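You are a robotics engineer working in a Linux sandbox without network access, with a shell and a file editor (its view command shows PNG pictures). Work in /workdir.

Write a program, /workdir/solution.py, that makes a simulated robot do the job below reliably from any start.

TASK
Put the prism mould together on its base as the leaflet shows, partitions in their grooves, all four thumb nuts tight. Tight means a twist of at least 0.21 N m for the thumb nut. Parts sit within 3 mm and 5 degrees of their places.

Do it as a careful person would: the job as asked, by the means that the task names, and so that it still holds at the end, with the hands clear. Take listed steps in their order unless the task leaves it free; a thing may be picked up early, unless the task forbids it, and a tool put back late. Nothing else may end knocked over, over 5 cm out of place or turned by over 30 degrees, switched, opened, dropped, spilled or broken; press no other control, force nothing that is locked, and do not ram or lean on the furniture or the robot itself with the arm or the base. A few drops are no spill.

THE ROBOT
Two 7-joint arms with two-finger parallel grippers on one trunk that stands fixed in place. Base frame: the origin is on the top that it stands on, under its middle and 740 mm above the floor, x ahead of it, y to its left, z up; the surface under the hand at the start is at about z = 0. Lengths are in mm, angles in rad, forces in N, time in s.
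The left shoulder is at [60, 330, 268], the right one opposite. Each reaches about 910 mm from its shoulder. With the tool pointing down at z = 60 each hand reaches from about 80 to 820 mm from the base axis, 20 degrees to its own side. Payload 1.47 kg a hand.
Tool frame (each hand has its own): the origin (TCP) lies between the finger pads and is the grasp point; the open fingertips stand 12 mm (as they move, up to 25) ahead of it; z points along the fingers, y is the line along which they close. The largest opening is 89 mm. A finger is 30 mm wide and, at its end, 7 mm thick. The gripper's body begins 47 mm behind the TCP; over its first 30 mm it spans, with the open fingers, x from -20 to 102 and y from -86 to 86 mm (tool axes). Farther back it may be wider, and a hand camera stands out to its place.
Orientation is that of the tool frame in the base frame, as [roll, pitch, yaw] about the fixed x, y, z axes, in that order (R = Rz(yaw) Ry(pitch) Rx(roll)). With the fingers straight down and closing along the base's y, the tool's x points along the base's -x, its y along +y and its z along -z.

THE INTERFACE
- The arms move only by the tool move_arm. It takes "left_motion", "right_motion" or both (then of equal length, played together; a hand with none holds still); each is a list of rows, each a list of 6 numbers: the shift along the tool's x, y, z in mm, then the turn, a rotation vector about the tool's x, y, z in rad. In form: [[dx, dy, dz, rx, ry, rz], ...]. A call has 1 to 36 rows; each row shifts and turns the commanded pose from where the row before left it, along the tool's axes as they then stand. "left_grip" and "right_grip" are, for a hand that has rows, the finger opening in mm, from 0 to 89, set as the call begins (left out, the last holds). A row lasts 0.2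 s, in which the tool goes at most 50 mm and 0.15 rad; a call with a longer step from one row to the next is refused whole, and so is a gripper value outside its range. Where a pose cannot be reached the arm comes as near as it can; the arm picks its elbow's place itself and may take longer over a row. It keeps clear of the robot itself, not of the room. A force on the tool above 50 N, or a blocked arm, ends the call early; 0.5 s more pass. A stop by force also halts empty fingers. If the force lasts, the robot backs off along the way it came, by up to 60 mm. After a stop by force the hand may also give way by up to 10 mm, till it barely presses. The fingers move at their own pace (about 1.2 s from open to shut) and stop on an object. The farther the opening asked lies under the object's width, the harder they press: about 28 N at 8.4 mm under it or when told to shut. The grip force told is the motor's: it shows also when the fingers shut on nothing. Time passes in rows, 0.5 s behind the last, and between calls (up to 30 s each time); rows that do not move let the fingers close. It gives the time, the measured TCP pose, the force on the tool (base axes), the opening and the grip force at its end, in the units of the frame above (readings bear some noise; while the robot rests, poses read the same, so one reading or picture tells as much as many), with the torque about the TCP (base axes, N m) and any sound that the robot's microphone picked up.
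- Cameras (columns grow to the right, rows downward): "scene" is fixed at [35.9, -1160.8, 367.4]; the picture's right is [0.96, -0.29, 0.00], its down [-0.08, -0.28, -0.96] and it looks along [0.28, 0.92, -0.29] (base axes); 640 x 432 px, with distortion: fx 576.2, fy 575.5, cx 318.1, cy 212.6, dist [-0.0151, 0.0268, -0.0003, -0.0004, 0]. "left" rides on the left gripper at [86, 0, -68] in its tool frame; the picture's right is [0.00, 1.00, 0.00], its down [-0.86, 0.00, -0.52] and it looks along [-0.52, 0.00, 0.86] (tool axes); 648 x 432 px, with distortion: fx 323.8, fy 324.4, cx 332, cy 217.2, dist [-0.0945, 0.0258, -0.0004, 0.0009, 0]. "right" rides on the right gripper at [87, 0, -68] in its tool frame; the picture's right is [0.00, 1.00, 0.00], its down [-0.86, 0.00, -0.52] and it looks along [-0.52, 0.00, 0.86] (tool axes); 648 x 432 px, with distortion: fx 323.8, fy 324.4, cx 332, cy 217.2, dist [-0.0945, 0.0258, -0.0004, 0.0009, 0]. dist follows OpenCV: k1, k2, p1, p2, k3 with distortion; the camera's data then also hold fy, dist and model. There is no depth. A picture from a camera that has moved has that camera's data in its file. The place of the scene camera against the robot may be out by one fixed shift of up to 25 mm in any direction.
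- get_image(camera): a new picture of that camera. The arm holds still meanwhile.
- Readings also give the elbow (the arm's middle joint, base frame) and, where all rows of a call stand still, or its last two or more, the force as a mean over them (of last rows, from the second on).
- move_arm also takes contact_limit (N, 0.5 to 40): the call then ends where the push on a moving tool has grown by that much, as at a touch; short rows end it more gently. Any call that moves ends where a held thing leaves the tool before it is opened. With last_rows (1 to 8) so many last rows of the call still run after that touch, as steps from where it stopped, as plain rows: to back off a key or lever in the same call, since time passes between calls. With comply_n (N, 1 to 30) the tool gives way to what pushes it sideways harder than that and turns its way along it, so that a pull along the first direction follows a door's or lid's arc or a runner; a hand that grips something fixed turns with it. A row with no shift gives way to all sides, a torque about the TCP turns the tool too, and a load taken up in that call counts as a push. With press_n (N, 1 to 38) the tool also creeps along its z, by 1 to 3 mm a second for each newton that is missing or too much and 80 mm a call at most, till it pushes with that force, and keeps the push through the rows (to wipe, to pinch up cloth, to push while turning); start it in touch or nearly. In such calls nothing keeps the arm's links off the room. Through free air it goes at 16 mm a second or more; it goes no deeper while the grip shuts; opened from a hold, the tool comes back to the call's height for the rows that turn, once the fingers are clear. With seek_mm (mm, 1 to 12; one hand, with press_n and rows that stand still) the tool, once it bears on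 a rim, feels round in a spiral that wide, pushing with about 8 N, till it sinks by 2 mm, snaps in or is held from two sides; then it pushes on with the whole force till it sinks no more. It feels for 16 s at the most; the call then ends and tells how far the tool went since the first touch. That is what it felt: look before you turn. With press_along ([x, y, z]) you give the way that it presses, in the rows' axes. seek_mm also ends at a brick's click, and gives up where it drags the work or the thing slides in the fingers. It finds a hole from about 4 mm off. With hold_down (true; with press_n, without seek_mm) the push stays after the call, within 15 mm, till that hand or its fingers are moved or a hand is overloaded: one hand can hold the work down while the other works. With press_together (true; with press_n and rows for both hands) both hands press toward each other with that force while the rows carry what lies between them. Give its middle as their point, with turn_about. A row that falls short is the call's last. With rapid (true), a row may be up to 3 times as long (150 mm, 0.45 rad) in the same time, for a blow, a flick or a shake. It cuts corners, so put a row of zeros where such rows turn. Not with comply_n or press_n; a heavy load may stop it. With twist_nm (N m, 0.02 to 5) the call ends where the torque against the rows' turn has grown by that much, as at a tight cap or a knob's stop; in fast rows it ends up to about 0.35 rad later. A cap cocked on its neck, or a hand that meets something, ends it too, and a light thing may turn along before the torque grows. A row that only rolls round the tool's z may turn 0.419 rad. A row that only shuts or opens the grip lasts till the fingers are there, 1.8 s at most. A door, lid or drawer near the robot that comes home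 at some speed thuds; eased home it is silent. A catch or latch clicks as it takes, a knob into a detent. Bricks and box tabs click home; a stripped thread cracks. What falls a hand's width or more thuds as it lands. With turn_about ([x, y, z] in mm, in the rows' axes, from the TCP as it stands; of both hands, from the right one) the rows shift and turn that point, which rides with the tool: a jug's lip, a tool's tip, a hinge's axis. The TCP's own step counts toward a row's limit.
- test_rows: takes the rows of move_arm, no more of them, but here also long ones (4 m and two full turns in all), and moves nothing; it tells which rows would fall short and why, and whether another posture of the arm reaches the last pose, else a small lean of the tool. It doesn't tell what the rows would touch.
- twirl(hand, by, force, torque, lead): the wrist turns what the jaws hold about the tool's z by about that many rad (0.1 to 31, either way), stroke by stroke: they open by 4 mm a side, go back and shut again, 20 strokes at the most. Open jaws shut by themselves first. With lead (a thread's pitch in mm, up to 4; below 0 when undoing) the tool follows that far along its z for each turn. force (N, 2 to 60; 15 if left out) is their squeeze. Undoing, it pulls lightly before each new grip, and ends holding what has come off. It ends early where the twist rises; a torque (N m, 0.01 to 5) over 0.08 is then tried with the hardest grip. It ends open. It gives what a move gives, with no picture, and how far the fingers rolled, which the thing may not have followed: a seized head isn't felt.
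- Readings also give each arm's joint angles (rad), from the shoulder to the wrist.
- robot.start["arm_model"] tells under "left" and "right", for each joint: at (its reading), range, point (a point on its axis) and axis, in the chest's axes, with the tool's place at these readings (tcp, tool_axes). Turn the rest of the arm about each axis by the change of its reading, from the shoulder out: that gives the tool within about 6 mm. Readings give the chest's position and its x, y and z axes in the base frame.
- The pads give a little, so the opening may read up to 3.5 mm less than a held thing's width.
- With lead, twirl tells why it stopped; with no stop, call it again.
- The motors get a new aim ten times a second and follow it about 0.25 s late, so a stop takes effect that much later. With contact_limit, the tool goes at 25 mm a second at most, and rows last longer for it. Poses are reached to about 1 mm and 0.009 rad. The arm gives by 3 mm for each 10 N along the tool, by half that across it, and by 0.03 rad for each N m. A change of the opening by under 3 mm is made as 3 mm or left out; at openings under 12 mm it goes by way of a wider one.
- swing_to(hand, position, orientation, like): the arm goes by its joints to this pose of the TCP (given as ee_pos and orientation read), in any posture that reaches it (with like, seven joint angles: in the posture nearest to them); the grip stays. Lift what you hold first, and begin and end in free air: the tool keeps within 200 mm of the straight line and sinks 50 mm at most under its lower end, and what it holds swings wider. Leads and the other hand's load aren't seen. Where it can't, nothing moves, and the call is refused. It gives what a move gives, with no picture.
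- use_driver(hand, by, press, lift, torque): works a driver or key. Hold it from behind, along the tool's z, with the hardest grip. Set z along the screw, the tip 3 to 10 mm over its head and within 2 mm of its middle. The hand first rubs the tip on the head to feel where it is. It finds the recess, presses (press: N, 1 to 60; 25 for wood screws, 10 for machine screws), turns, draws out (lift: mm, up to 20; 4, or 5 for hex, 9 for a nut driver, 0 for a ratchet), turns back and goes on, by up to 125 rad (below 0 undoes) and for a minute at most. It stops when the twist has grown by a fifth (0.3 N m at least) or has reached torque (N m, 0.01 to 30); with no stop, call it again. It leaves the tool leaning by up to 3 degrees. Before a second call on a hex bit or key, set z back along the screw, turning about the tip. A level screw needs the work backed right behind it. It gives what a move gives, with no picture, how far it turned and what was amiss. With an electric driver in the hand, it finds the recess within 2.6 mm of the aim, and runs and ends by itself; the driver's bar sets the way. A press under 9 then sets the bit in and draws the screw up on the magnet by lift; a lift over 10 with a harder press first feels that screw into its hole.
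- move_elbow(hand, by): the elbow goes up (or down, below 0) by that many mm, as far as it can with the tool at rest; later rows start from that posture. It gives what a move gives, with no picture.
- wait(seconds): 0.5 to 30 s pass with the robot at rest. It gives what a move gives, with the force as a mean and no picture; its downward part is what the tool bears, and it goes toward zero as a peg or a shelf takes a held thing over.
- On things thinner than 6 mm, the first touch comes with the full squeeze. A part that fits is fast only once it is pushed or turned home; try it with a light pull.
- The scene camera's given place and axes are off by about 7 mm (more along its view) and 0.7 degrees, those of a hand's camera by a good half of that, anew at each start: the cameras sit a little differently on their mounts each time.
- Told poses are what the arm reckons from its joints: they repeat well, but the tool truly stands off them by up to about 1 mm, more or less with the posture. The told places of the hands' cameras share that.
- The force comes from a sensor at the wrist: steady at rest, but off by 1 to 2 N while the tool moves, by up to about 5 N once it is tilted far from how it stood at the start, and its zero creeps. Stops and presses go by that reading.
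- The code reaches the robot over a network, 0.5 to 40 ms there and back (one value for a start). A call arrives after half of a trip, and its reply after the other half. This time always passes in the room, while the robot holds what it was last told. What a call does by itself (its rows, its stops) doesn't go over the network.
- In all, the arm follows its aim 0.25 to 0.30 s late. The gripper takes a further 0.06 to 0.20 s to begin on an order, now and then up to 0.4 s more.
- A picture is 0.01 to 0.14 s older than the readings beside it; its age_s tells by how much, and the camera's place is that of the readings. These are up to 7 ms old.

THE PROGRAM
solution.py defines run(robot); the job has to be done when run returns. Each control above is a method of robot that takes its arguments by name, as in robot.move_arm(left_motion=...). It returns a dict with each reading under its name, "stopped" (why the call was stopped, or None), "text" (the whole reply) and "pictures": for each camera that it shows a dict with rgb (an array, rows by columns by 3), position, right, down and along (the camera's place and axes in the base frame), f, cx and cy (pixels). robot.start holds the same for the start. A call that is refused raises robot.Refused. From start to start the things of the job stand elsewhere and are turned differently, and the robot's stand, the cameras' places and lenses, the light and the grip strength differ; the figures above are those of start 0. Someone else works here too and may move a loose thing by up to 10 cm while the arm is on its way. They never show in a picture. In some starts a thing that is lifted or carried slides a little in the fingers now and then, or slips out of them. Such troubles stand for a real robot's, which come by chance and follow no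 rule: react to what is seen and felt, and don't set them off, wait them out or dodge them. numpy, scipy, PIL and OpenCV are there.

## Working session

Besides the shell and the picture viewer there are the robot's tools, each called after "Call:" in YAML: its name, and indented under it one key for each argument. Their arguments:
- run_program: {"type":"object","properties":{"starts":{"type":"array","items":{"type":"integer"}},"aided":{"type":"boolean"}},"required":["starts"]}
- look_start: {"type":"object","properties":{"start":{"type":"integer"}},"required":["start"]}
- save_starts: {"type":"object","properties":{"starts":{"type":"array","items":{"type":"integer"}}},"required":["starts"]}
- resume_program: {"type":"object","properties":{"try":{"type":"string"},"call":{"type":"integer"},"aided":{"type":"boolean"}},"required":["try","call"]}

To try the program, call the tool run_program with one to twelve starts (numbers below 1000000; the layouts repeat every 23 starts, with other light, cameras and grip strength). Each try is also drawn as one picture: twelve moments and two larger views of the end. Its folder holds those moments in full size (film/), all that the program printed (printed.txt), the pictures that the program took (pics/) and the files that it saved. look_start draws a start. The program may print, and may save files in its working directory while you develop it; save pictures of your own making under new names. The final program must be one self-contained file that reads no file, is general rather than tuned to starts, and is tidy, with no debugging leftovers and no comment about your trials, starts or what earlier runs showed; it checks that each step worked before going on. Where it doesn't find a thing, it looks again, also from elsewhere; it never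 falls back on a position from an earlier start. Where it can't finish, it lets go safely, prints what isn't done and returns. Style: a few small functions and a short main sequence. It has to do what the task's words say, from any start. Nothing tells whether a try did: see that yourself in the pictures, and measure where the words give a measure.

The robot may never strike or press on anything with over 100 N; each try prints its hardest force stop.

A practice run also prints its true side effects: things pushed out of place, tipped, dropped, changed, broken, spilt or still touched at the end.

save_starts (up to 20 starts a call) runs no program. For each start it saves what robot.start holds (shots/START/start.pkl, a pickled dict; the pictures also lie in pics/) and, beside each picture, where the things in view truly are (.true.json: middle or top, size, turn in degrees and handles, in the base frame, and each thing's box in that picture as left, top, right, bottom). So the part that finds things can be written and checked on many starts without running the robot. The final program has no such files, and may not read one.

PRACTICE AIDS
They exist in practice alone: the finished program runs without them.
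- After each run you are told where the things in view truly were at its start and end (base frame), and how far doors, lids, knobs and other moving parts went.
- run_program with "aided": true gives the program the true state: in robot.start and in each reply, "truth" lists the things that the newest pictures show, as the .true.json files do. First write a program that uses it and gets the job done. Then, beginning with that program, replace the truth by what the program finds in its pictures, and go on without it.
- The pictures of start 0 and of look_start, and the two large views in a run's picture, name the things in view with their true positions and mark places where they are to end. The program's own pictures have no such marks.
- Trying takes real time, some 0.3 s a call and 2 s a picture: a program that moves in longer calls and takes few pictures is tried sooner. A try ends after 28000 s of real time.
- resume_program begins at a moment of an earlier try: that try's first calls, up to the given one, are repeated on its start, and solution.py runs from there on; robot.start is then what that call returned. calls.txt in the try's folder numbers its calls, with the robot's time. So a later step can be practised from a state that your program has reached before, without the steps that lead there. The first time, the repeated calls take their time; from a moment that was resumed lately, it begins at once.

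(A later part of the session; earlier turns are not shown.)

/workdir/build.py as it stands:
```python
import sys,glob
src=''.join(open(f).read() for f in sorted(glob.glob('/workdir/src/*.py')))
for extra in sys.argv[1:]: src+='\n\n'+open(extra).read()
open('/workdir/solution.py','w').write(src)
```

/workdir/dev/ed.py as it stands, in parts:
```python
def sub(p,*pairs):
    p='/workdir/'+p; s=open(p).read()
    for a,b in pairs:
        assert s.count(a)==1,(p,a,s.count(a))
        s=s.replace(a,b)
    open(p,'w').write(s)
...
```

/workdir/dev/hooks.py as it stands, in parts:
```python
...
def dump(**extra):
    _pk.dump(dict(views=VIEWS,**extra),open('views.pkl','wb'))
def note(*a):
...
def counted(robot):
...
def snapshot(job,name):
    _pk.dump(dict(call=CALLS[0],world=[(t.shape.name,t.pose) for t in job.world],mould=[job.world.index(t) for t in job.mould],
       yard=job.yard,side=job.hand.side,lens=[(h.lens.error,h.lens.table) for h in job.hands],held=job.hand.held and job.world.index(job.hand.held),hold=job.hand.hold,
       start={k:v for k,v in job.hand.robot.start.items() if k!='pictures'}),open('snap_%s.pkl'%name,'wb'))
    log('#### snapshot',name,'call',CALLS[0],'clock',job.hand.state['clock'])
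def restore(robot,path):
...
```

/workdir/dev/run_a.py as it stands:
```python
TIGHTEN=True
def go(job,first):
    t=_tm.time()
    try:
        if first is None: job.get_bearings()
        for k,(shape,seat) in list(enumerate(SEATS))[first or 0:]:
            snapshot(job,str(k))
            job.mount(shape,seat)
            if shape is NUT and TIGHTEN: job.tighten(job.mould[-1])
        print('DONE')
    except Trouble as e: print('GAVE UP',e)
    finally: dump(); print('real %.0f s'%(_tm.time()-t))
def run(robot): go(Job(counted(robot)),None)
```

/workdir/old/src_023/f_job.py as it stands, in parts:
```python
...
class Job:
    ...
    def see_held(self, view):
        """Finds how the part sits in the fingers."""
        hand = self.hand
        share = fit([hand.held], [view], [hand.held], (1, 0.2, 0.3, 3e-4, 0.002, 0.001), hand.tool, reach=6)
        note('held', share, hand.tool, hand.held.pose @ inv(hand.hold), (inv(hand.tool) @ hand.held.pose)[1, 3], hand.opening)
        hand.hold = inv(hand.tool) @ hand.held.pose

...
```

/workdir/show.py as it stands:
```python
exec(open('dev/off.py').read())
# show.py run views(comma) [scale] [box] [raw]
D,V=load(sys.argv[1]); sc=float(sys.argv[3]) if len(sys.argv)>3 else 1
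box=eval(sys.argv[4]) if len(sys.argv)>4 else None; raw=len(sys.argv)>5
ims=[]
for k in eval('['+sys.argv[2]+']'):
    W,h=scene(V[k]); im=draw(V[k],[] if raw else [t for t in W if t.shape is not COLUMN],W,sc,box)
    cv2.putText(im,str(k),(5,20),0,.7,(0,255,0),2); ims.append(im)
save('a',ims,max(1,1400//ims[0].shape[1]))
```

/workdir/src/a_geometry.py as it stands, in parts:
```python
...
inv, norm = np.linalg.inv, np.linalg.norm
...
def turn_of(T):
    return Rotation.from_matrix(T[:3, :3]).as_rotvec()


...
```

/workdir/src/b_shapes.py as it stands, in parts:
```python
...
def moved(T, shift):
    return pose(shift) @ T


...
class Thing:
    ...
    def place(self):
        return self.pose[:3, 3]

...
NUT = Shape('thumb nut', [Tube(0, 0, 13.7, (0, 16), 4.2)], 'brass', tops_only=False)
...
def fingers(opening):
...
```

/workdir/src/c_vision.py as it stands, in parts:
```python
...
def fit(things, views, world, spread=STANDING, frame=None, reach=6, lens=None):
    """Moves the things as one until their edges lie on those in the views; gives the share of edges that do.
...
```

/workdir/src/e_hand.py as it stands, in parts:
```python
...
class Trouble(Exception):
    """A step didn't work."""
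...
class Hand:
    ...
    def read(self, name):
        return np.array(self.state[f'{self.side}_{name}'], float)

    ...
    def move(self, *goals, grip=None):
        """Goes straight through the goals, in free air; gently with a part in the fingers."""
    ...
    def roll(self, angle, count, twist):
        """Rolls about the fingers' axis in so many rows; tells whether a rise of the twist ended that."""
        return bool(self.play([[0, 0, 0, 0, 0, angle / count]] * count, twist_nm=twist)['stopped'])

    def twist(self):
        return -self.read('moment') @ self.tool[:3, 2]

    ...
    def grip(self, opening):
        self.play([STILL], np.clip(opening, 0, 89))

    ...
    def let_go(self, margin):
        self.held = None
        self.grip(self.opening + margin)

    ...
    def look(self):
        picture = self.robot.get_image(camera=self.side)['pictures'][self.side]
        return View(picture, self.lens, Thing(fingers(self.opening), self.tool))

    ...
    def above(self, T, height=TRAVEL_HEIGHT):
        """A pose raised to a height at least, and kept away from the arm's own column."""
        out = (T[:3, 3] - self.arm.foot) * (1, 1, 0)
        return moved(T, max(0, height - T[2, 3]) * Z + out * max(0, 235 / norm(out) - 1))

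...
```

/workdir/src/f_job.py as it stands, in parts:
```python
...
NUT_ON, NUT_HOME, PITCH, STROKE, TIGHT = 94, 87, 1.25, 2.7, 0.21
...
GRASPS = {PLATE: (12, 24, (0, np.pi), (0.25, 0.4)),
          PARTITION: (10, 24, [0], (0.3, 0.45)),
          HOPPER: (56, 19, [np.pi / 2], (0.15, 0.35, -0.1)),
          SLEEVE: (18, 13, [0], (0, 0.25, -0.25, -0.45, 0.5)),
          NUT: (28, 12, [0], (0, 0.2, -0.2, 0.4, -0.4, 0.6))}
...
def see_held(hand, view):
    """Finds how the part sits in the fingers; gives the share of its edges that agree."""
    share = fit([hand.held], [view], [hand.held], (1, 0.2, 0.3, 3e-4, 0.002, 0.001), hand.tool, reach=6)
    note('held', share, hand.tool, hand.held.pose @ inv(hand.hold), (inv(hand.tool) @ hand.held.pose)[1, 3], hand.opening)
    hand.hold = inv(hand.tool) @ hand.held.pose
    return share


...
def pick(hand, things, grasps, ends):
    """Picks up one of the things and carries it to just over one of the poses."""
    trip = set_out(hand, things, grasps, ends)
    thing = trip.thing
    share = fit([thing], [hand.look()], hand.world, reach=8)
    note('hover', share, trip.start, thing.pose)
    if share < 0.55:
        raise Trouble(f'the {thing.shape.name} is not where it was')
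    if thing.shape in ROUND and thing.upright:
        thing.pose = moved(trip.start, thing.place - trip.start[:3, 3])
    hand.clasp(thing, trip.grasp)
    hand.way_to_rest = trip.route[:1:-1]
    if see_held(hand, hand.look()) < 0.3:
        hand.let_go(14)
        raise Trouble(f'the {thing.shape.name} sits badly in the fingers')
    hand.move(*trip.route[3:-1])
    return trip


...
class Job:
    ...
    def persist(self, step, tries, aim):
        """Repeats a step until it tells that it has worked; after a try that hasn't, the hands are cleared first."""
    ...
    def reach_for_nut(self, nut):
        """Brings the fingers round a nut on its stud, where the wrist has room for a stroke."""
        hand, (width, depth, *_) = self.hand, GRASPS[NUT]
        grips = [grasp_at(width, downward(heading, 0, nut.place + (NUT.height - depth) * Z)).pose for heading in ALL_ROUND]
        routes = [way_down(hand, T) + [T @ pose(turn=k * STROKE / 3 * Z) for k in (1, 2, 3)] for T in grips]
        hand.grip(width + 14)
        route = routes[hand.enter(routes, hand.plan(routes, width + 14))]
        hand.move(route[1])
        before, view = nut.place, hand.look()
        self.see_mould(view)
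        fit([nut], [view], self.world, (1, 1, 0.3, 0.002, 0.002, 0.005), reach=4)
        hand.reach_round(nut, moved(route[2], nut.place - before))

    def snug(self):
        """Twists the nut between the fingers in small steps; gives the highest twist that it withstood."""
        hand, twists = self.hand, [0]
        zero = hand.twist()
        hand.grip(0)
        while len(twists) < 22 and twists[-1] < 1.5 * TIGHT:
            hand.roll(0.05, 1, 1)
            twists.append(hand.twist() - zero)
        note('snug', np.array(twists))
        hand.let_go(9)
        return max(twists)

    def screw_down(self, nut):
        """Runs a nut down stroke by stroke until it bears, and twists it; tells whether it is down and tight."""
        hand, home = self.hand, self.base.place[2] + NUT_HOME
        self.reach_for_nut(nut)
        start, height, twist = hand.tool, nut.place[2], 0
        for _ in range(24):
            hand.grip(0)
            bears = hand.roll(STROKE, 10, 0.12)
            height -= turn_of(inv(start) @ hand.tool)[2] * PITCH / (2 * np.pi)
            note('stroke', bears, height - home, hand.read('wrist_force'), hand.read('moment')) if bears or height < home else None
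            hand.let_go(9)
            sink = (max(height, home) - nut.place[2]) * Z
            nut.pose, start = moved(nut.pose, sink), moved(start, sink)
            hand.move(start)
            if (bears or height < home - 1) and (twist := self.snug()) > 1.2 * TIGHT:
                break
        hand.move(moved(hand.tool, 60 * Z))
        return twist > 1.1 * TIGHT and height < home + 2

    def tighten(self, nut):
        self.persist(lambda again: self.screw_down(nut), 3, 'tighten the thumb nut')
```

Call:
resume_program:
  try: "runs/027_start2"
  call: 335

```text
start 2: the program ran to its end; ended at 625 s after 62 calls; force stops 0; side effects: none; picture: runs/028_start2/film.png
truly, at the start (base frame, mm): grooved end plate middle [176.0, -68.0, 20.0], turned -88.0 degrees; grooved end plate middle [226.0, -47.0, 20.0], turned 86.0 degrees; mould partition middle [399.0, 56.0, 20.0], turned -99.0 degrees; mould partition middle [392.0, -26.0, 20.0], turned -86.0 degrees; mould partition middle [349.0, -102.0, 20.0], turned -87.0 degrees; mould partition middle [369.0, -159.0, 20.0], turned -97.0 degrees; filling hopper middle [334.0, -591.0, 13.0], turned -85.0 degrees; spacer sleeve middle [483.0, -507.0, 13.0], turned -97.0 degrees; spacer sleeve middle [521.0, -519.0, 13.0], turned -96.0 degrees; spacer sleeve middle [504.0, -676.0, 13.0], turned -117.0 degrees; spacer sleeve middle [531.0, -588.0, 13.0], turned -71.0 degrees; thumb nut middle [165.0, -450.0, 8.0], turned -104.0 degrees; thumb nut middle [120.0, -548.0, 8.0], turned -107.0 degrees; thumb nut middle [184.0, -628.0, 8.0], turned -90.0 degrees; thumb nut middle [151.0, -709.0, 8.0], turned -95.0 degrees; leaflet middle [568.0, -267.0, 133.0], turned -91.0 degrees
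truly, at the end (base frame, mm): grooved end plate middle [224.0, -320.0, 35.0], turned -90.0 degrees; grooved end plate middle [396.0, -319.0, 35.0], turned 90.0 degrees; mould partition middle [310.0, -244.0, 35.0], turned -90.0 degrees; mould partition middle [310.0, -294.0, 35.0], turned -90.0 degrees; mould partition middle [310.0, -344.0, 35.0], turned -90.0 degrees; mould partition middle [309.0, -394.0, 35.0], turned 90.0 degrees; filling hopper middle [311.0, -320.0, 68.0], turned -90.0 degrees; spacer sleeve middle [224.0, -225.0, 74.0], turned -37.0 degrees; spacer sleeve middle [224.0, -416.0, 74.0], turned -96.0 degrees; thumb nut middle [224.0, -224.0, 99.0], turned 137.0 degrees; thumb nut middle [120.0, -548.0, 8.0], turned -107.0 degrees; thumb nut middle [184.0, -628.0, 8.0], turned -90.0 degrees; thumb nut middle [151.0, -709.0, 8.0], turned -95.0 degrees; mould base middle [310.0, -320.0, 51.0], turned -90.0 degrees; leaflet middle [568.0, -267.0, 133.0], turned -91.0 degrees; tie bolt middle [360.0, 343.0, 98.0], turned -90.0 degrees
```

```bash
cd /workdir; tail -34 runs/028_start2/log.txt | cut -c1-330; cat runs/028_start2/printed.txt
```

```text
   swing right ok [ 2.2  -0.89 -0.99  2.46  2.41 -1.35 -2.04] [ 257. -202.  210.] dev 0.02 dq 1.16 t 2.2
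[v4 c365] mould 0.89 D[-0.43 -0.01  0.19] r[ 0.  -0.   2.3]
[-3.05 -2.02 -3.05 -0.05 -3.05 -1.66 -3.05] [3.05 2.06 3.05 3.16 3.05 3.11 3.05]
start     [0. 0. 0.] tilt [0. 0. 0.] roll 0.00 [ 2.11 -0.84 -1.06  2.74  2.32 -1.09 -1.96] F [-0.2  0.4 -0.1] 41.6 t 560.0 
grip      [ 0.2 -0.4  0. ] tilt [ 2.  1. -0.] roll 0.00 [ 2.11 -0.84 -1.06  2.74  2.31 -1.09 -1.96] F [ 1.4 -2.   0. ] 27.2 t 561.4 
roll      [ 1.3  0.9 -0.7] tilt [-6.  7.  0.] roll 2.70 [ 1.37 -0.32 -0.65  2.64  2.87 -0.77 -0.02] F [4.4 3.2 0. ] 27.2 t 563.9 
open      [ 1.4  1.  -0.7] tilt [-6.  6.  0.] roll 2.70 [ 1.37 -0.32 -0.65  2.64  2.87 -0.77 -0.02] F [-0.3  0.2  0.2] 36.5 t 565.9 
move      [-1.4 -1.   0.8] tilt [ 5.  0. -0.] roll 0.00 [ 2.1  -0.82 -1.05  2.74  2.33 -1.07 -1.97] F [ 0.   0.3 -0.1] 36.5 t 570.9 
fix       [-0.4 -0.7 -0.6] tilt [ 5.  0. -0.] roll 0.00 [ 2.1  -0.82 -1.06  2.74  2.33 -1.07 -1.97] F [ 0.1  0.3 -0.4] 36.5 t 571.8 
grip      [-0.2 -0.9 -0.5] tilt [ 5.  0. -0.] roll -0.01 [ 2.1  -0.82 -1.06  2.74  2.33 -1.07 -1.98] F [ 0.5 -0.5  0. ] 27.2 t 573.0 
roll      [ 1.8  1.2 -1.2] tilt [-6.  3.  0.] roll 2.70 [ 1.35 -0.31 -0.64  2.64  2.89 -0.77 -0.04] F [ 3.2  3.7 -0.4] 27.2 t 576.4 
open      [ 1.8  1.2 -1.2] tilt [-5.  3.  0.] roll 2.71 [ 1.35 -0.31 -0.64  2.64  2.89 -0.77 -0.04] F [-0.5  0.2 -0.5] 36.5 t 578.0 
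move      [-2.  -1.6  1.4] tilt [ 5. -5. -0.] roll -0.01 [ 2.08 -0.8  -1.05  2.73  2.35 -1.06 -2.01] F [0.  0.3 0.2] 36.5 t 582.9 
fix       [ 0.  -0.2  0.1] tilt [ 5. -5. -0.] roll -0.01 [ 2.09 -0.8  -1.06  2.72  2.35 -1.06 -2.01] F [ 0.   0.2 -0.2] 36.5 t 583.9 
grip      [ 0.2 -0.5  0.2] tilt [ 4.  5. -0.] roll -0.00 [ 2.08 -0.79 -1.05  2.73  2.35 -1.05 -2.  ] F [ 1.5 -1.7  0.3] 27.5 t 585.2 
roll      [ 1.5  0.8 -0.5] tilt [ 0.  2. -0.] roll 2.70 [ 1.32 -0.3  -0.61  2.63  2.9  -0.77 -0.05] F [ 5.6 -0.6 -0.5] 27.5 t 588.0 
open      [ 1.6  0.8 -0.6] tilt [ 0.  2. -0.] roll 2.70 [ 1.32 -0.3  -0.61  2.63  2.9  -0.77 -0.06] F [-0.5  0.3 -0.4] 36.8 t 589.4 
move      [-2.3 -1.   0.3] tilt [ 0. -7.  0.] roll -0.00 [ 2.06 -0.78 -1.04  2.73  2.38 -1.03 -2.03] F [-0.2  0.2 -0.6] 36.8 t 594.4 
fix       [-0.2  0.   0.1] tilt [-2.  2.  0.] roll -0.00 [ 2.05 -0.77 -1.04  2.73  2.37 -1.03 -2.03] F [ 0.1  0.3 -0.3] 36.8 t 595.3 
grip      [ 0.  -0.4  0.1] tilt [-0.  3. -0.] roll -0.00 [ 2.05 -0.77 -1.04  2.73  2.37 -1.03 -2.03] F [ 1.4 -2.2 -0.1] 28.2 t 596.7 
roll      [ 1.5  0.9 -0.4] tilt [-2.  5. -0.] roll 2.71 [ 1.29 -0.3  -0.58  2.64  2.91 -0.77 -0.06] F [ 5.  -0.1 -0.2] 28.2 t 599.8 
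open      [ 1.5  0.9 -0.4] tilt [-3.  6.  0.] roll 2.71 [ 1.29 -0.3  -0.58  2.64  2.91 -0.77 -0.06] F [-0.2  0.3 -0.6] 37.1 t 601.4 
move      [-2.  -0.8 -0.2] tilt [ 5. -3. -0.] roll -0.01 [ 2.05 -0.75 -1.04  2.72  2.39 -1.02 -2.06] F [ 0.1  0.2 -0.3] 37.1 t 606.4 
fix       [ 0.2 -0.3 -0.3] tilt [-2. -6.  0.] roll -0.00 [ 2.04 -0.75 -1.04  2.72  2.39 -1.02 -2.07] F [-0.1  0.3 -0.3] 37.1 t 607.4 
grip      [ 0.3 -0.7 -0.2] tilt [-3. -5.  0.] roll -0.00 [ 2.04 -0.75 -1.04  2.72  2.39 -1.02 -2.07] F [ 0.9 -1.3 -0.1] 28.2 t 608.5 
roll      [ 1.7  0.9 -0.7] tilt [-8.  3.  0.] roll 2.70 [ 1.27 -0.29 -0.58  2.64  2.92 -0.76 -0.09] F [ 2.8  3.3 -0.3] 28.2 t 612.1 
open      [ 1.7  0.9 -0.7] tilt [-7.  4.  0.] roll 2.71 [ 1.27 -0.29 -0.58  2.64  2.92 -0.76 -0.09] F [-0.6  0.2 -0.1] 37.1 t 613.7 
back      [ 0.2 -0.5  0.2] tilt [ 0. -6.  0.] roll -0.01 [ 2.03 -0.73 -1.04  2.71  2.41 -1.   -2.09] F [-0.1  0.  -0.2] 37.1 t 615.8 
fix       [-0.3  0.4  0.3] tilt [-2.  2.  0.] roll -0.00 [ 2.02 -0.72 -1.03  2.72  2.4  -1.   -2.08] F [-0.4  0.1 -0.3] 37.1 t 616.8 
grip      [ 0.2 -0.6  0.4] tilt [-0.  5. -0.] roll -0.00 [ 2.02 -0.72 -1.03  2.72  2.4  -1.   -2.08] F [ 1.8 -2.3  0.1] 27.5 t 618.0 
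roll      [ 1.3  0.7 -0.3] tilt [-6.  7.  0.] roll 2.70 [ 1.24 -0.29 -0.55  2.64  2.92 -0.76 -0.09] F [ 2.8 -0.5 -0.1] 27.5 t 620.7 
open      [ 0.3  0.3 -0.2] tilt [ 2.  8. -0.] roll 2.70 [ 1.24 -0.29 -0.54  2.64  2.92 -0.77 -0.08] F [-0.2  0.4 -0.3] 36.8 t 621.7 
back      [-0.2  0.   0.1] tilt [-1. -0.  0.] roll -0.01 [ 2.02 -0.72 -1.03  2.72  2.41 -0.99 -2.1 ] F [-0.3  0.1 -0.1] 36.8 t 623.6 
fix       [-0.2  0.   0.1] tilt [ 0.  0. -0.] roll 0.01 [ 2.01 -0.71 -1.03  2.72  2.42 -0.99 -2.09] F [-0.1  0.2 -0.1] 36.8 t 624.6 
```

```bash
cd /workdir; grep -H "slipped" runs/0{1,2}*_start*/log.txt | cut -c1-200; grep -n -B6 -A6 "slipped" runs/027_start15/log.txt | cut -c1-250 | head -40
```

```text
runs/024_start12/log.txt:[v13 c48] TROUBLE the end plate slipped out of the fingers [214. -86. 155.] 87.00 
runs/024_start12/log.txt:[v31 c120] TROUBLE the end plate slipped out of the fingers [232. -56. 138.] 194.80 
runs/024_start12/log.txt:[v40 c154] TROUBLE the end plate slipped out of the fingers [219. -53. 122.] 243.90 
runs/024_start17/log.txt:[v49 c260] TROUBLE the sleeve slipped out of the fingers [ 479. -584.  153.] 369.60 
runs/024_start2/log.txt:[v43 c221] TROUBLE the partition slipped out of the fingers [ 351. -171.  155.] 330.50 
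runs/027_start12/log.txt:[v33 c164] TROUBLE the partition slipped out of the fingers [458. -32. 163.] 270.40 
runs/027_start12/log.txt:[v66 c325] TROUBLE the sleeve slipped out of the fingers [ 497. -664.  162.] 513.20 
runs/027_start15/log.txt:[v13 c50] TROUBLE the end plate slipped out of the fingers [ 255. -389.  164.] 98.00 
runs/027_start16/log.txt:[v66 c349] TROUBLE the thumb nut slipped out of the fingers [ 180. -598.  115.] 532.80 
runs/027_start18/log.txt:[v23 c107] TROUBLE the end plate slipped out of the fingers [146. -94. 115.] 184.60 
runs/027_start18/log.txt:[v40 c186] TROUBLE the partition slipped out of the fingers [ 375. -142.  107.] 299.70 
runs/027_start18/log.txt:[v61 c288] TROUBLE the hopper slipped out of the fingers [ 324. -634.  108.] 440.00 
runs/027_start2/log.txt:[v33 c172] TROUBLE the partition slipped out of the fingers [405.  55. 105.] 283.40 
runs/027_start3/log.txt:[v33 c171] TROUBLE the partition slipped out of the fingers [406. -83. 107.] 270.20 
17-#### snapshot 0 call 38 clock 47.4
18-   swing right ok [ 2.81 -0.92 -1.33  2.07 -0.71  1.81 -2.68] [237. -29. 209.] dev 0.03 dq 2.56 t 3.7
19-[v10 c41] trip end plate [229. -63.  -1.] [ 224. -370.   14.] lean -0.39 cost 21.30
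20-[v11 c43] hover 0.93 D[-0.37  0.52  0.5 ] r[ 0.  -0.8  0.4]
21-[v11 c46] gripped 12.00 25.3 [-0.5 -0.8  0.5] D[ 1.24  0.24 -0.32] r[-3.8  5.2 -2.6]
22-[v12 c47] held 0.87 D[ 0.15  0.39 -0.27] r[-3.8  5.6 -2.4] 0.55 12.00
23:[v13 c50] TROUBLE the end plate slipped out of the fingers [ 255. -389.  164.] 98.00 
24-   swing right ok [ 0.57 -0.93 -0.61  2.25 -0.19  1.92 -2.19] [ 246. -395.  345.] dev 0.00 dq 0.78 t 1.8
25-   swing right ok [ 1.26 -0.53 -1.21  1.8  -0.22  1.77 -2.21] [ 426. -395.  344.] dev 0.01 dq 0.69 t 1.9
26-   swing right ok [ 1.53 -0.56 -2.05  1.23 -0.2   1.82 -2.14] [ 421. -686.  344.] dev 0.02 dq 0.84 t 1.8
27-   swing right ok [ 1.45  0.29 -2.46  1.94 -0.12  1.61  2.11] [ 236. -650.  344.] dev 0.13 dq 4.24 t 5.6
28-   swing right ok [ 1.29 -0.22 -1.23  1.59 -0.21  1.74  2.54] [ 479. -385.  398.] dev 0.10 dq 1.13 t 2.3
29-   swing right ok [ 0.87 -0.31  0.28  1.98 -0.07  1.77  2.69] [200. -53. 344.] dev 0.02 dq 1.44 t 2.3
```

```bash
cd /workdir; grep -h "] mould" runs/02[347]_start*/log.txt | awk '{print $4}' | sort -n | awk '{a[NR]=$1} END{print NR,a[1],a[2],a[5],a[int(NR/20)],a[int(NR/2)]}'; grep -H "TROUBLE" runs/02[347]_start*/log.txt | grep -v "didn't get there (None)\|slipped" | cut -c1-170 | awk '{k=$1 $4 $5 $6 $7; if(k!=p) print; p=k}'; echo; grep -n -B4 -A3 "sits badly" runs/027_start{16,3}/log.txt | cut -c1-260
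```

```text
474 0.66 0.66 0.68 0.75 0.89
runs/023_start1/log.txt:[v16 c76] TROUBLE the right arm finds no way there ] right_elbow: [-85.1, -348.0, 527.0] right joints allow a turn about the tool's z of: [1.047, 
runs/023_start1/log.txt:[v20 c109] TROUBLE the right arm was stopped on its way (stopped (right hand): the held thing left the tool; the commanded pose is now the measure
runs/023_start1/log.txt:[v35 c185] TROUBLE the partition doesn't go into its place  1.0, 0.0001], [0.0001, -0.0001, 1.0]] stopped in row 5 (right hand): the force on the 
runs/023_start1/log.txt:[v47 c250] TROUBLE the right hand didn't get there (stopped in row 7 (right hand): the held thing left the tool; the commanded pose is now the mea
runs/023_start1/log.txt:[v62 c324] TROUBLE the partition doesn't go into its place .0], [0.0, 1.0, 0.0], [0.0, 0.0, 1.0]] stopped in row 8 (right hand): the force on the 
runs/023_start1/log.txt:[v73 c381] TROUBLE no partition can be reached ] right_elbow: [11.0, -539.1, 474.9] right joints allow a turn about the tool's z of: [6.283, -1.22
runs/023_start1/log.txt:[v80 c406] TROUBLE no partition can be reached ] right_elbow: [166.9, -278.0, 541.0] right joints allow a turn about the tool's z of: [5.76, -0.34
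runs/023_start1/log.txt:[v87 c431] TROUBLE no partition can be reached ] right_elbow: [167.0, -278.9, 540.9] right joints allow a turn about the tool's z of: [5.76, -0.34
runs/023_start14/log.txt:[v35 c191] TROUBLE the fingers met something on the way to the hopper .0], [0.0, 1.0, 0.0], [0.0, 0.0, 1.0]] stopped in row 7 (right hand): the f
runs/023_start14/log.txt:[v58 c326] TROUBLE no sleeve can be reached ] right_elbow: [-11.0, -371.0, 554.0] right joints allow a turn about the tool's z of: [1.92, -5.585]
runs/023_start17/log.txt:[v12 c47] TROUBLE the right arm finds no way there ight_elbow: [-114.9, -304.1, 508.0] right joints allow a turn about the tool's z of: [1.396, -
runs/023_start17/log.txt:[v21 c87] TROUBLE the right arm finds no way there lbow: [-25.2, -377.0, 549.8] right joints allow a turn about the tool's z of: [1.396, -6.283] 
runs/023_start17/log.txt:[v30 c127] TROUBLE the right arm finds no way there lbow: [-26.0, -377.0, 549.0] right joints allow a turn about the tool's z of: [1.396, -6.283]
runs/023_start2/log.txt:[v12 c47] TROUBLE the right arm finds no way there t_elbow: [-60.9, -281.1, 536.0] right joints allow a turn about the tool's z of: [1.047, -5.76]
runs/023_start2/log.txt:[v21 c86] TROUBLE the right arm finds no way there t_elbow: [-58.0, -283.1, 536.9] right joints allow a turn about the tool's z of: [1.047, -5.76]
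runs/023_start2/log.txt:[v29 c124] TROUBLE the right hand didn't get there (stopped in row 5 (right hand): the held thing left the tool; the commanded pose is now the mea
runs/023_start4/log.txt:[v12 c47] TROUBLE the right arm finds no way there elbow: [-86.9, -330.0, 527.0] right joints allow a turn about the tool's z of: [1.396, -6.283] 
runs/023_start4/log.txt:[v21 c87] TROUBLE the right arm finds no way there _elbow: [-3.8, -397.0, 550.9] right joints allow a turn about the tool's z of: [1.396, -6.283] 
runs/023_start4/log.txt:[v30 c127] TROUBLE the right arm finds no way there _elbow: [19.1, -409.1, 552.0] right joints allow a turn about the tool's z of: [1.396, -6.283]
runs/023_start6/log.txt:[v56 c328] TROUBLE the right arm finds no way there ] right_elbow: [46.0, -272.2, 560.1] right joints allow a turn about the tool's z of: [4.363, 
runs/023_start7/log.txt:[v12 c47] TROUBLE the right arm finds no way there lbow: [-64.9, -333.9, 538.0] right joints allow a turn about the tool's z of: [1.222, -6.283] c
runs/023_start7/log.txt:[v21 c87] TROUBLE the right arm finds no way there lbow: [-75.9, -318.0, 532.9] right joints allow a turn about the tool's z of: [1.222, -6.283] c
runs/023_start7/log.txt:[v30 c127] TROUBLE the right arm finds no way there lbow: [-76.8, -317.2, 531.9] right joints allow a turn about the tool's z of: [1.222, -6.283] 
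runs/023_start9/log.txt:[v14 c60] TROUBLE the end plate doesn't go into its place 1.0, 0.0001], [0.0001, -0.0001, 1.0]] stopped in row 15 (right hand): the force on the t
runs/023_start9/log.txt:[v23 c103] TROUBLE the right arm finds no way there t_elbow: [65.0, -316.0, 564.9] right joints allow a turn about the tool's z of: [0.349, -5.76]
runs/023_start9/log.txt:[v32 c142] TROUBLE the right arm finds no way there t_elbow: [66.1, -314.9, 564.9] right joints allow a turn about the tool's z of: [0.349, -5.76]
runs/024_start1/log.txt:[v39 c205] TROUBLE the right arm was stopped on its way (stopped (right hand): the force on the tool passed its limit at 66 N (the readings are fr
runs/024_start10/log.txt:[v14 c59] TROUBLE the end plate doesn't go into its place [ 223. -380.   60.] 115.90 
runs/024_start10/log.txt:[v25 c110] TROUBLE no end plate can be reached [ 285. -396.  210.] 203.30 
runs/024_start10/log.txt:[v32 c132] TROUBLE no end plate can be reached [455. -90. 345.] 224.30 
runs/024_start10/log.txt:[v39 c154] TROUBLE no end plate can be reached [455. -90. 345.] 247.20 
runs/024_start10/log.txt:[v46 c176] TROUBLE no end plate can be reached [455. -89. 345.] 271.80 
runs/024_start10/log.txt:[v53 c198] TROUBLE no end plate can be reached [455. -90. 345.] 294.50 
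runs/024_start10/log.txt:[v60 c220] TROUBLE no end plate can be reached [455. -90. 345.] 318.60 
runs/024_start12/log.txt:[v22 c83] TROUBLE no end plate can be reached [320. -58. 178.] 143.80 
runs/024_start12/log.txt:[v49 c189] TROUBLE no end plate can be reached [320. -60. 177.] 300.00 
runs/024_start12/log.txt:[v58 c227] TROUBLE no end plate can be reached [320. -59. 177.] 351.70 
runs/024_start17/log.txt:[v56 c284] TROUBLE no sleeve can be reached [ 446. -114.  344.] 395.20 
runs/024_start17/log.txt:[v63 c306] TROUBLE no sleeve can be reached [ 446. -115.  344.] 419.50 
runs/024_start17/log.txt:[v70 c328] TROUBLE no sleeve can be reached [ 446. -114.  344.] 443.10 
runs/024_start17/log.txt:[v77 c350] TROUBLE no sleeve can be reached [ 446. -114.  344.] 462.00 
runs/024_start17/log.txt:[v84 c372] TROUBLE no sleeve can be reached [ 446. -114.  344.] 484.00 
runs/024_start2/log.txt:[v30 c156] TROUBLE the partition doesn't go into its place [ 305. -295.   59.] 247.90 
runs/024_start2/log.txt:[v51 c254] TROUBLE the fingers met something on the way to the partition [ 361. -134.   32.] 379.30 
runs/024_start2/log.txt:[v60 c290] TROUBLE no partition can be reached [360. -60. 178.] 434.40 
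runs/024_start2/log.txt:[v69 c329] TROUBLE no partition can be reached [360. -60. 178.] 492.50 
runs/024_start2/log.txt:[v78 c368] TROUBLE no partition can be reached [360. -60. 178.] 551.80 
runs/024_start2/log.txt:[v87 c408] TROUBLE no partition can be reached [360. -59. 178.] 609.10 
runs/027_start12/log.txt:[v45 c220] TROUBLE the hopper is not where it was [ 334. -641.   90.] 352.80 
runs/027_start15/log.txt:[v34 c129] TROUBLE no end plate is seen [ 365. -339.  199.] 230.30 
runs/027_start15/log.txt:[v50 c184] TROUBLE no end plate is seen [ 396. -414.  200.] 321.50 
runs/027_start15/log.txt:[v66 c236] TROUBLE no end plate is seen [ 396. -414.  199.] 398.50 
runs/027_start15/log.txt:[v82 c288] TROUBLE no end plate is seen [ 396. -414.  200.] 475.00 
runs/027_start15/log.txt:[v98 c340] TROUBLE no end plate is seen [ 396. -415.  200.] 551.90 
runs/027_start15/log.txt:[v114 c392] TROUBLE no end plate is seen [ 396. -415.  200.] 632.60 
runs/027_start15/log.txt:[v130 c444] TROUBLE no end plate is seen [ 396. -414.  200.] 715.00 
runs/027_start15/log.txt:[v146 c496] TROUBLE no end plate is seen [ 396. -415.  200.] 798.60 
runs/027_start15/log.txt:[v162 c548] TROUBLE no end plate is seen [ 396. -414.  200.] 883.20 
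runs/027_start15/log.txt:[v178 c598] TROUBLE no end plate is seen [ 396. -414.  200.] 958.40 
runs/027_start15/log.txt:[v194 c650] TROUBLE no end plate is seen [ 396. -414.  200.] 1037.80 
runs/027_start15/log.txt:[v210 c702] TROUBLE no end plate is seen [ 396. -414.  199.] 1115.30 
runs/027_start16/log.txt:[v25 c119] TROUBLE the partition sits badly in the fingers [ 367. -145.   39.] 202.20 
runs/027_start19/log.txt:[v34 c176] TROUBLE the partition is not where it was [455. -84. 101.] 296.10 
runs/027_start3/log.txt:[v54 c279] TROUBLE the sleeve sits badly in the fingers [ 525. -659.   35.] 435.10 

runs/027_start16/log.txt-62-[v22 c111] trip partition [ 374. -144.    0.] [ 310. -396.   15.] lean -0.30 cost 14.95
runs/027_start16/log.txt-63-[v23 c113] hover 0.95 D[-0.07  0.01 -0.1 ] r[-0.  -0.  -2.9]
runs/027_start16/log.txt-64-[v23 c116] gripped 10.00 27.8 [0.  0.5 1.1] D[-0.3  -1.06 -0.15] r[-0.2  1.  -0.7]
runs/027_start16/log.txt-65-[v24 c117] held 0.23 D[ 0.01 -0.46 -0.03] r[-0.3  1.  -0.3] -0.45 10.00
runs/027_start16/log.txt:66:[v25 c119] TROUBLE the partition sits badly in the fingers [ 367. -145.   39.] 202.20 
runs/027_start16/log.txt-67-   swing right ok [ 0.14 -0.52  0.19  2.25  2.9  -1.52 -1.24] [ 219. -335.  345.] dev 0.04 dq 1.01 t 2.0
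runs/027_start16/log.txt-68-   swing right ok [-0.85  0.03  1.26  1.69  2.34 -1.39 -2.03] [ 458. -364.  414.] dev 0.18 dq 1.09 t 2.1
runs/027_start16/log.txt-69-   swing right ok [-1.91  0.71  2.41  2.1   2.49 -1.32 -2.51] [ 364. -371.  345.] dev 0.05 dq 1.33 t 2.1
--
runs/027_start3/log.txt-161-[v51 c271] trip sleeve [ 531. -656.   -2.] [ 224. -465.   60.] lean -0.25 cost 20.78
runs/027_start3/log.txt-162-[v52 c273] hover 0.86 D[ 1.47 -0.64 -0.04] r[ 0.  -0.2 -1.2]
runs/027_start3/log.txt-163-[v52 c276] gripped 17.30 28.2 [-0.1 -0.6 -0.6] D[-0.11 -1.16  0.42] r[ 6.4 -2.7 -0.7]
runs/027_start3/log.txt-164-[v53 c277] held 0.28 D[-0.37 -1.08 -0.02] r[ 6.4 -2.7 -0.7] -1.32 17.30
runs/027_start3/log.txt:165:[v54 c279] TROUBLE the sleeve sits badly in the fingers [ 525. -659.   35.] 435.10 
runs/027_start3/log.txt-166-   swing right ok [-0.84 -0.85  0.02  2.38  0.26  1.87 -2.36] [ 219. -404.  344.] dev 0.03 dq 1.12 t 2.1
runs/027_start3/log.txt-167-   swing right ok [-0.72 -0.69  0.19  2.34  0.47  1.41 -1.41] [ 374. -394.  344.] dev 0.04 dq 0.93 t 1.9
runs/027_start3/log.txt-168-   swing right ok [-1.14 -0.27  0.2   2.06  0.37  1.16 -1.05] [ 384. -647.  344.] dev 0.01 dq 0.42 t 2.1
```

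```bash
cd /workdir; grep -h "] held" runs/027_start*/log.txt | awk '{print $4}' | sort -n | tr '\n' ' '; python3 show.py 027_start16 23,24 1 ; cp v/a.png v/b.png; python3 show.py 027_start3 52,53 1; python3 -c "
import cv2,numpy as np
cv2.imwrite('v/a.png',np.vstack([cv2.imread('v/b.png'),cv2.imread('v/a.png')]))"
```

```text
0.23 0.28 0.39 0.43 0.48 0.49 0.50 0.50 0.50 0.50 0.51 0.52 0.53 0.53 0.53 0.54 0.54 0.54 0.54 0.54 0.55 0.55 0.55 0.55 0.55 0.56 0.56 0.57 0.59 0.59 0.59 0.60 0.60 0.60 0.60 0.60 0.61 0.61 0.61 0.62 0.62 0.62 0.63 0.64 0.64 0.64 0.64 0.65 0.65 0.66 0.67 0.67 0.67 0.67 0.67 0.67 0.68 0.68 0.68 0.68 0.69 0.69 0.69 0.69 0.69 0.70 0.70 0.70 0.70 0.70 0.71 0.71 0.72 0.72 0.72 0.72 0.73 0.73 0.74 0.74 0.75 0.75 0.76 0.76 0.76 0.77 0.78 0.78 0.78 0.78 0.79 0.79 0.79 0.80 0.81 0.83 0.83 0.84 0.84 0.84 0.84 0.86 0.87 0.87 0.88 0.88 0.89 0.90 0.91 0.92 0.92 0.92 0.93 0.93 0.93 0.93 0.94 0.94 0.94 0.94 0.94 0.95 0.96 0.96 0.96 0.96 0.97 0.99 0.99 
```

View /workdir/v/a.png

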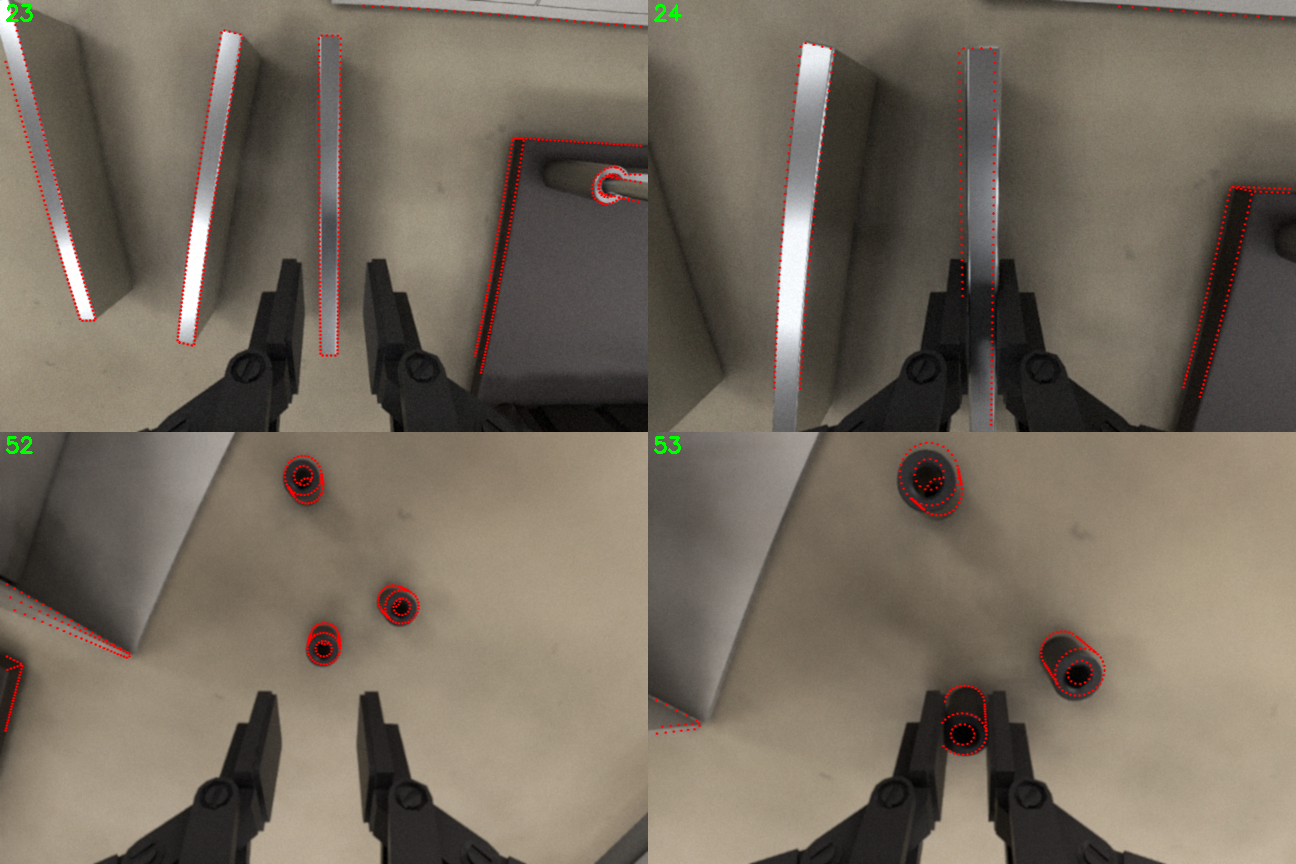

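```bash
cd /workdir; python3 show.py 027_start15 14,15,16,17,19,20 1 None raw
```

```text
(no output)
```

View /workdir/v/a.png

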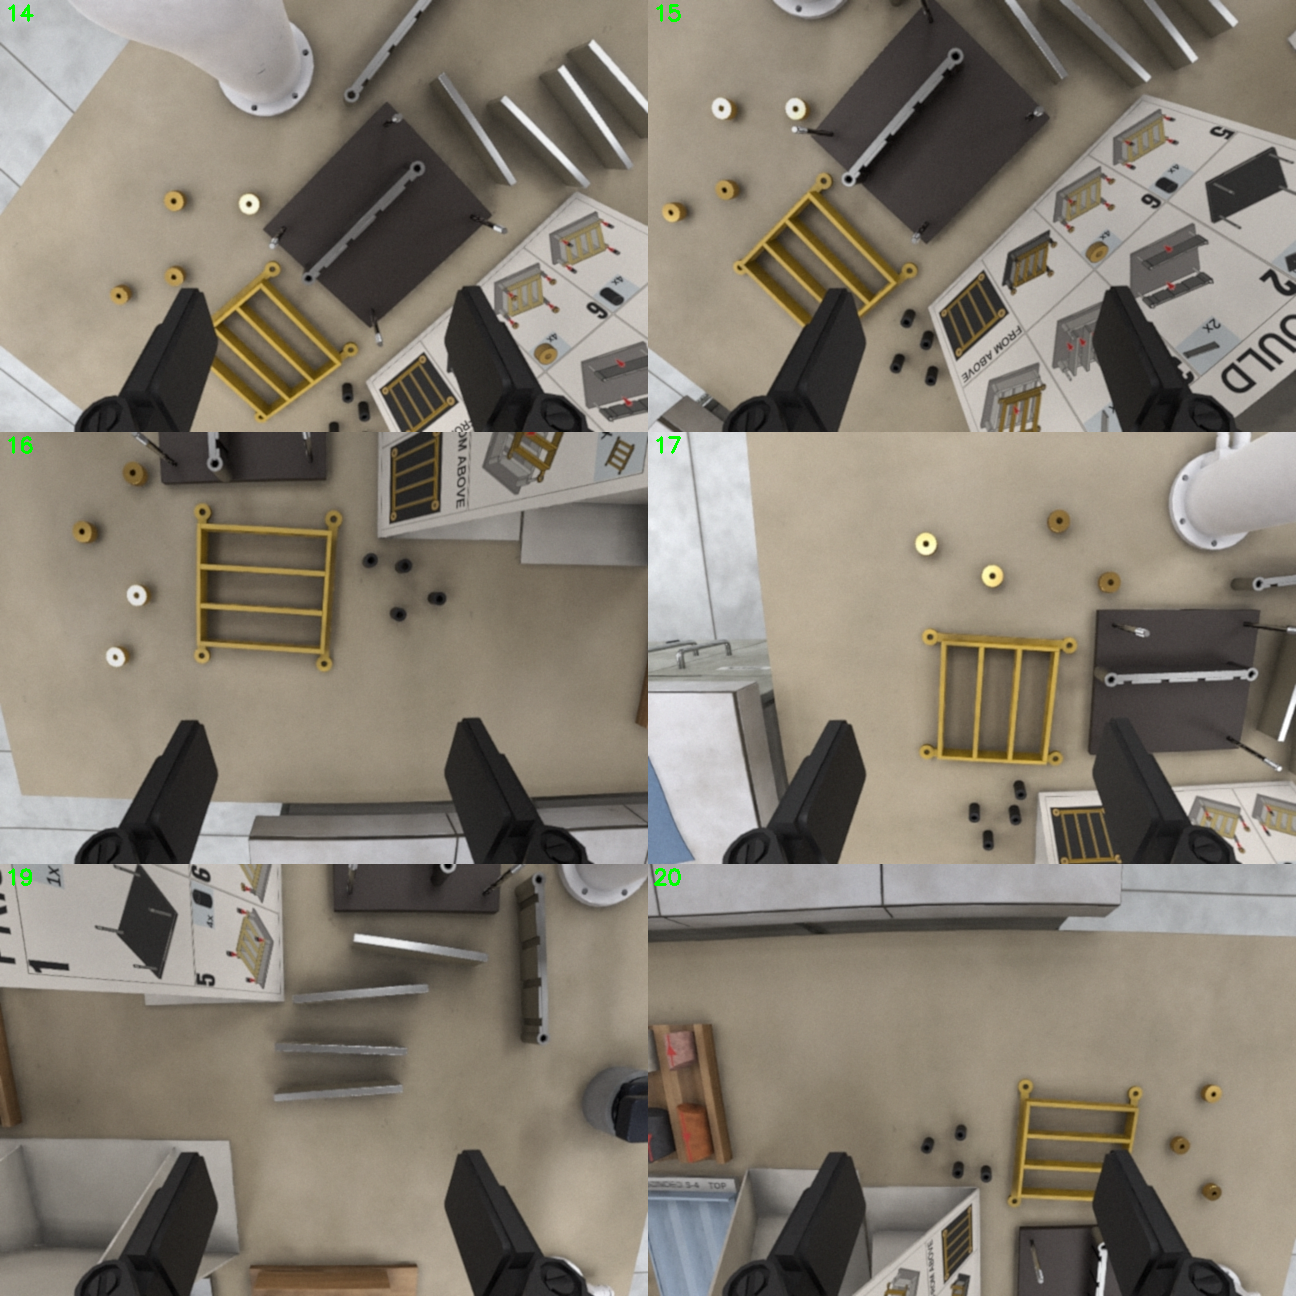

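```bash
cd /workdir; mkdir -p old/src_027 && cp src/* old/src_027/; cat dev/ed.py; python3 - <<'E'
exec(open('dev/ed.py').read())
s=open('src/f_job.py').read()
i=s.index('    def snug(self):')
s=s[:i]+'''    def snug(self):
        """Twists the nut between the fingers in small steps; gives the highest twist that it withstood."""
        hand, twists = self.hand, [0]
        zero = hand.twist()
        hand.grip(0)
        while len(twists) < 22 and twists[-1] < 1.5 * TIGHT:
            hand.roll(0.05, 1, 1)
            twists.append(hand.twist() - zero)
        note('snug', np.array(twists))
        return max(twists)

    def unwind(self, nut, start):
        """Opens the fingers and rolls them back to their start on the nut, which has gone down with the turn."""
        hand = self.hand
        hand.let_go(9)
        turned = turn_of(inv(nut.pose @ start) @ hand.tool)[2]
        nut.pose = moved(nut.pose, -min(turned * PITCH / (2 * np.pi), nut.place[2] - self.base.place[2] - NUT_HOME) * Z)
        hand.roll(-turned, 7, 1)
        hand.move(nut.pose @ start)
        note('unwound', turned, nut.place[2] - self.base.place[2] - NUT_HOME, hand.tool, nut.pose @ start)

    def screw_down(self, nut):
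        """Runs a nut down stroke by stroke until it bears, and twists it; tells whether it is tight."""
        hand = self.hand
        self.reach_for_nut(nut)
        start = inv(nut.pose) @ hand.tool
        for _ in range(24):
            hand.grip(0)
            if abs(hand.opening - GRASPS[NUT][0]) > 3:
                raise Trouble('the fingers missed the thumb nut')
            if hand.roll(STROKE, 10, 0.12):
                self.unwind(nut, start)
                if self.snug() > 1.2 * TIGHT:
                    hand.let_go(9)
                    hand.move(moved(hand.tool, 60 * Z))
                    return True
            self.unwind(nut, start)
        return False

    def tighten(self, nut):
        self.persist(lambda again: self.screw_down(nut), 3, 'tighten the thumb nut')
'''
open('src/f_job.py','w').write(s)
sub('src/f_job.py',('''    if see_held(hand, hand.look()) < 0.3:
        hand.let_go(14)
        raise Trouble(f'the {thing.shape.name} sits badly in the fingers')
''','''    see_held(hand, hand.look())
'''),('''"""Finds how the part sits in the fingers; gives the share of its edges that agree."""''','''"""Finds how the part sits in the fingers."""'''),('''    hand.hold = inv(hand.tool) @ hand.held.pose
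    return share
''','''    hand.hold = inv(hand.tool) @ hand.held.pose
'''),("fit([nut], [view], self.world, (1, 1, 0.3, 0.002, 0.002, 0.005), reach=4)","fit([nut], [view], self.world, (1, 1, 0.1, 0.002, 0.002, 0.005), reach=4)"))
E
grep "snapshot t" runs/028_start2/log.txt
cat > dev/check.py <<'E'
def recheck(job):
    hand=job.hand
    for nut in job.mould[-4:]:
        job.reach_for_nut(nut); z=hand.twist(); hand.grip(0); out=[]
        for j in range(14):
            hand.roll(0.04,1,1); out.append(hand.twist()-z)
        print('recheck',nut.place.round(),np.array(out)); hand.let_go(9); hand.move(moved(hand.tool,60*Z)); hand.move(hand.above(hand.tool))
E
cat > dev/run_r.py <<'E'
def run(robot):
    job=restore(counted(robot),'/workdir/runs/028_start2/snap_t.pkl')
    job.tighten(job.mould[-1]); go(job,12); snapshot(job,'end'); recheck(job); dump()
E
python3 build.py dev/hooks.py dev/run_a.py dev/check.py dev/run_r.py && python3 -c "import solution"
```

```text
def sub(p,*pairs):
    p='/workdir/'+p; s=open(p).read()
    for a,b in pairs:
        assert s.count(a)==1,(p,a,s.count(a))
        s=s.replace(a,b)
    open(p,'w').write(s)
def cut(p,a,b,new):
    p='/workdir/'+p; s=open(p).read(); i=s.index(a); j=s.index(b,i) if b else len(s)
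    open(p,'w').write(s[:i]+new+s[j:])
#### snapshot t call 360 clock 552.0
```

Call:
resume_program:
  try: "runs/028_start2"
  call: 360

```text
start 2: the program ran to its end; ended at 1268 s after 521 calls; force stops 0; side effects: none; picture: runs/029_start2/film.png
truly, at the start (base frame, mm): grooved end plate middle [176.0, -68.0, 20.0], turned -88.0 degrees; grooved end plate middle [226.0, -47.0, 20.0], turned 86.0 degrees; mould partition middle [399.0, 56.0, 20.0], turned -99.0 degrees; mould partition middle [392.0, -26.0, 20.0], turned -86.0 degrees; mould partition middle [349.0, -102.0, 20.0], turned -87.0 degrees; mould partition middle [369.0, -159.0, 20.0], turned -97.0 degrees; filling hopper middle [334.0, -591.0, 13.0], turned -85.0 degrees; spacer sleeve middle [483.0, -507.0, 13.0], turned -97.0 degrees; spacer sleeve middle [521.0, -519.0, 13.0], turned -96.0 degrees; spacer sleeve middle [504.0, -676.0, 13.0], turned -117.0 degrees; spacer sleeve middle [531.0, -588.0, 13.0], turned -71.0 degrees; thumb nut middle [165.0, -450.0, 8.0], turned -104.0 degrees; thumb nut middle [120.0, -548.0, 8.0], turned -107.0 degrees; thumb nut middle [184.0, -628.0, 8.0], turned -90.0 degrees; thumb nut middle [151.0, -709.0, 8.0], turned -95.0 degrees; leaflet middle [568.0, -267.0, 133.0], turned -91.0 degrees
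truly, at the end (base frame, mm): grooved end plate middle [224.0, -320.0, 35.0], turned -90.0 degrees; grooved end plate middle [396.0, -320.0, 35.0], turned 90.0 degrees; mould partition middle [310.0, -244.0, 35.0], turned -90.0 degrees; mould partition middle [310.0, -294.0, 35.0], turned -90.0 degrees; mould partition middle [310.0, -344.0, 35.0], turned -90.0 degrees; mould partition middle [309.0, -394.0, 35.0], turned 90.0 degrees; filling hopper middle [311.0, -320.0, 68.0], turned -90.0 degrees; spacer sleeve middle [223.0, -224.0, 74.0], turned -39.0 degrees; spacer sleeve middle [224.0, -415.0, 74.0], turned -96.0 degrees; spacer sleeve middle [397.0, -224.0, 74.0], turned -56.0 degrees; spacer sleeve middle [397.0, -415.0, 74.0], turned -94.0 degrees; thumb nut middle [224.0, -224.0, 95.0], turned -27.0 degrees; thumb nut middle [224.0, -416.0, 95.0], turned -56.0 degrees; thumb nut middle [396.0, -416.0, 95.0], turned -74.0 degrees; thumb nut middle [396.0, -224.0, 95.0], turned -14.0 degrees; leaflet middle [568.0, -267.0, 133.0], turned -91.0 degrees
DONE
real 1054 s
recheck [ 223. -224.   86.] [ 0.13  0.12 -0.02  0.13  0.3   0.38  0.36  0.33  0.28  0.24  0.19  0.18  0.13  0.15]
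recheck [ 223. -416.   86.] [0.16 0.22 0.32 0.26 0.39 0.38 0.33 0.3  0.28 0.23 0.23 0.15 0.16 0.11]
recheck [ 395. -415.   86.] [0.32 0.27 0.26 0.14 0.2  0.14 0.14 0.08 0.05 0.18 0.3  0.39 0.37 0.37]
recheck [ 395. -224.   86.] [0.35 0.3  0.2  0.25 0.18 0.21 0.15 0.14 0.11 0.02 0.16 0.29 0.4  0.43]
```

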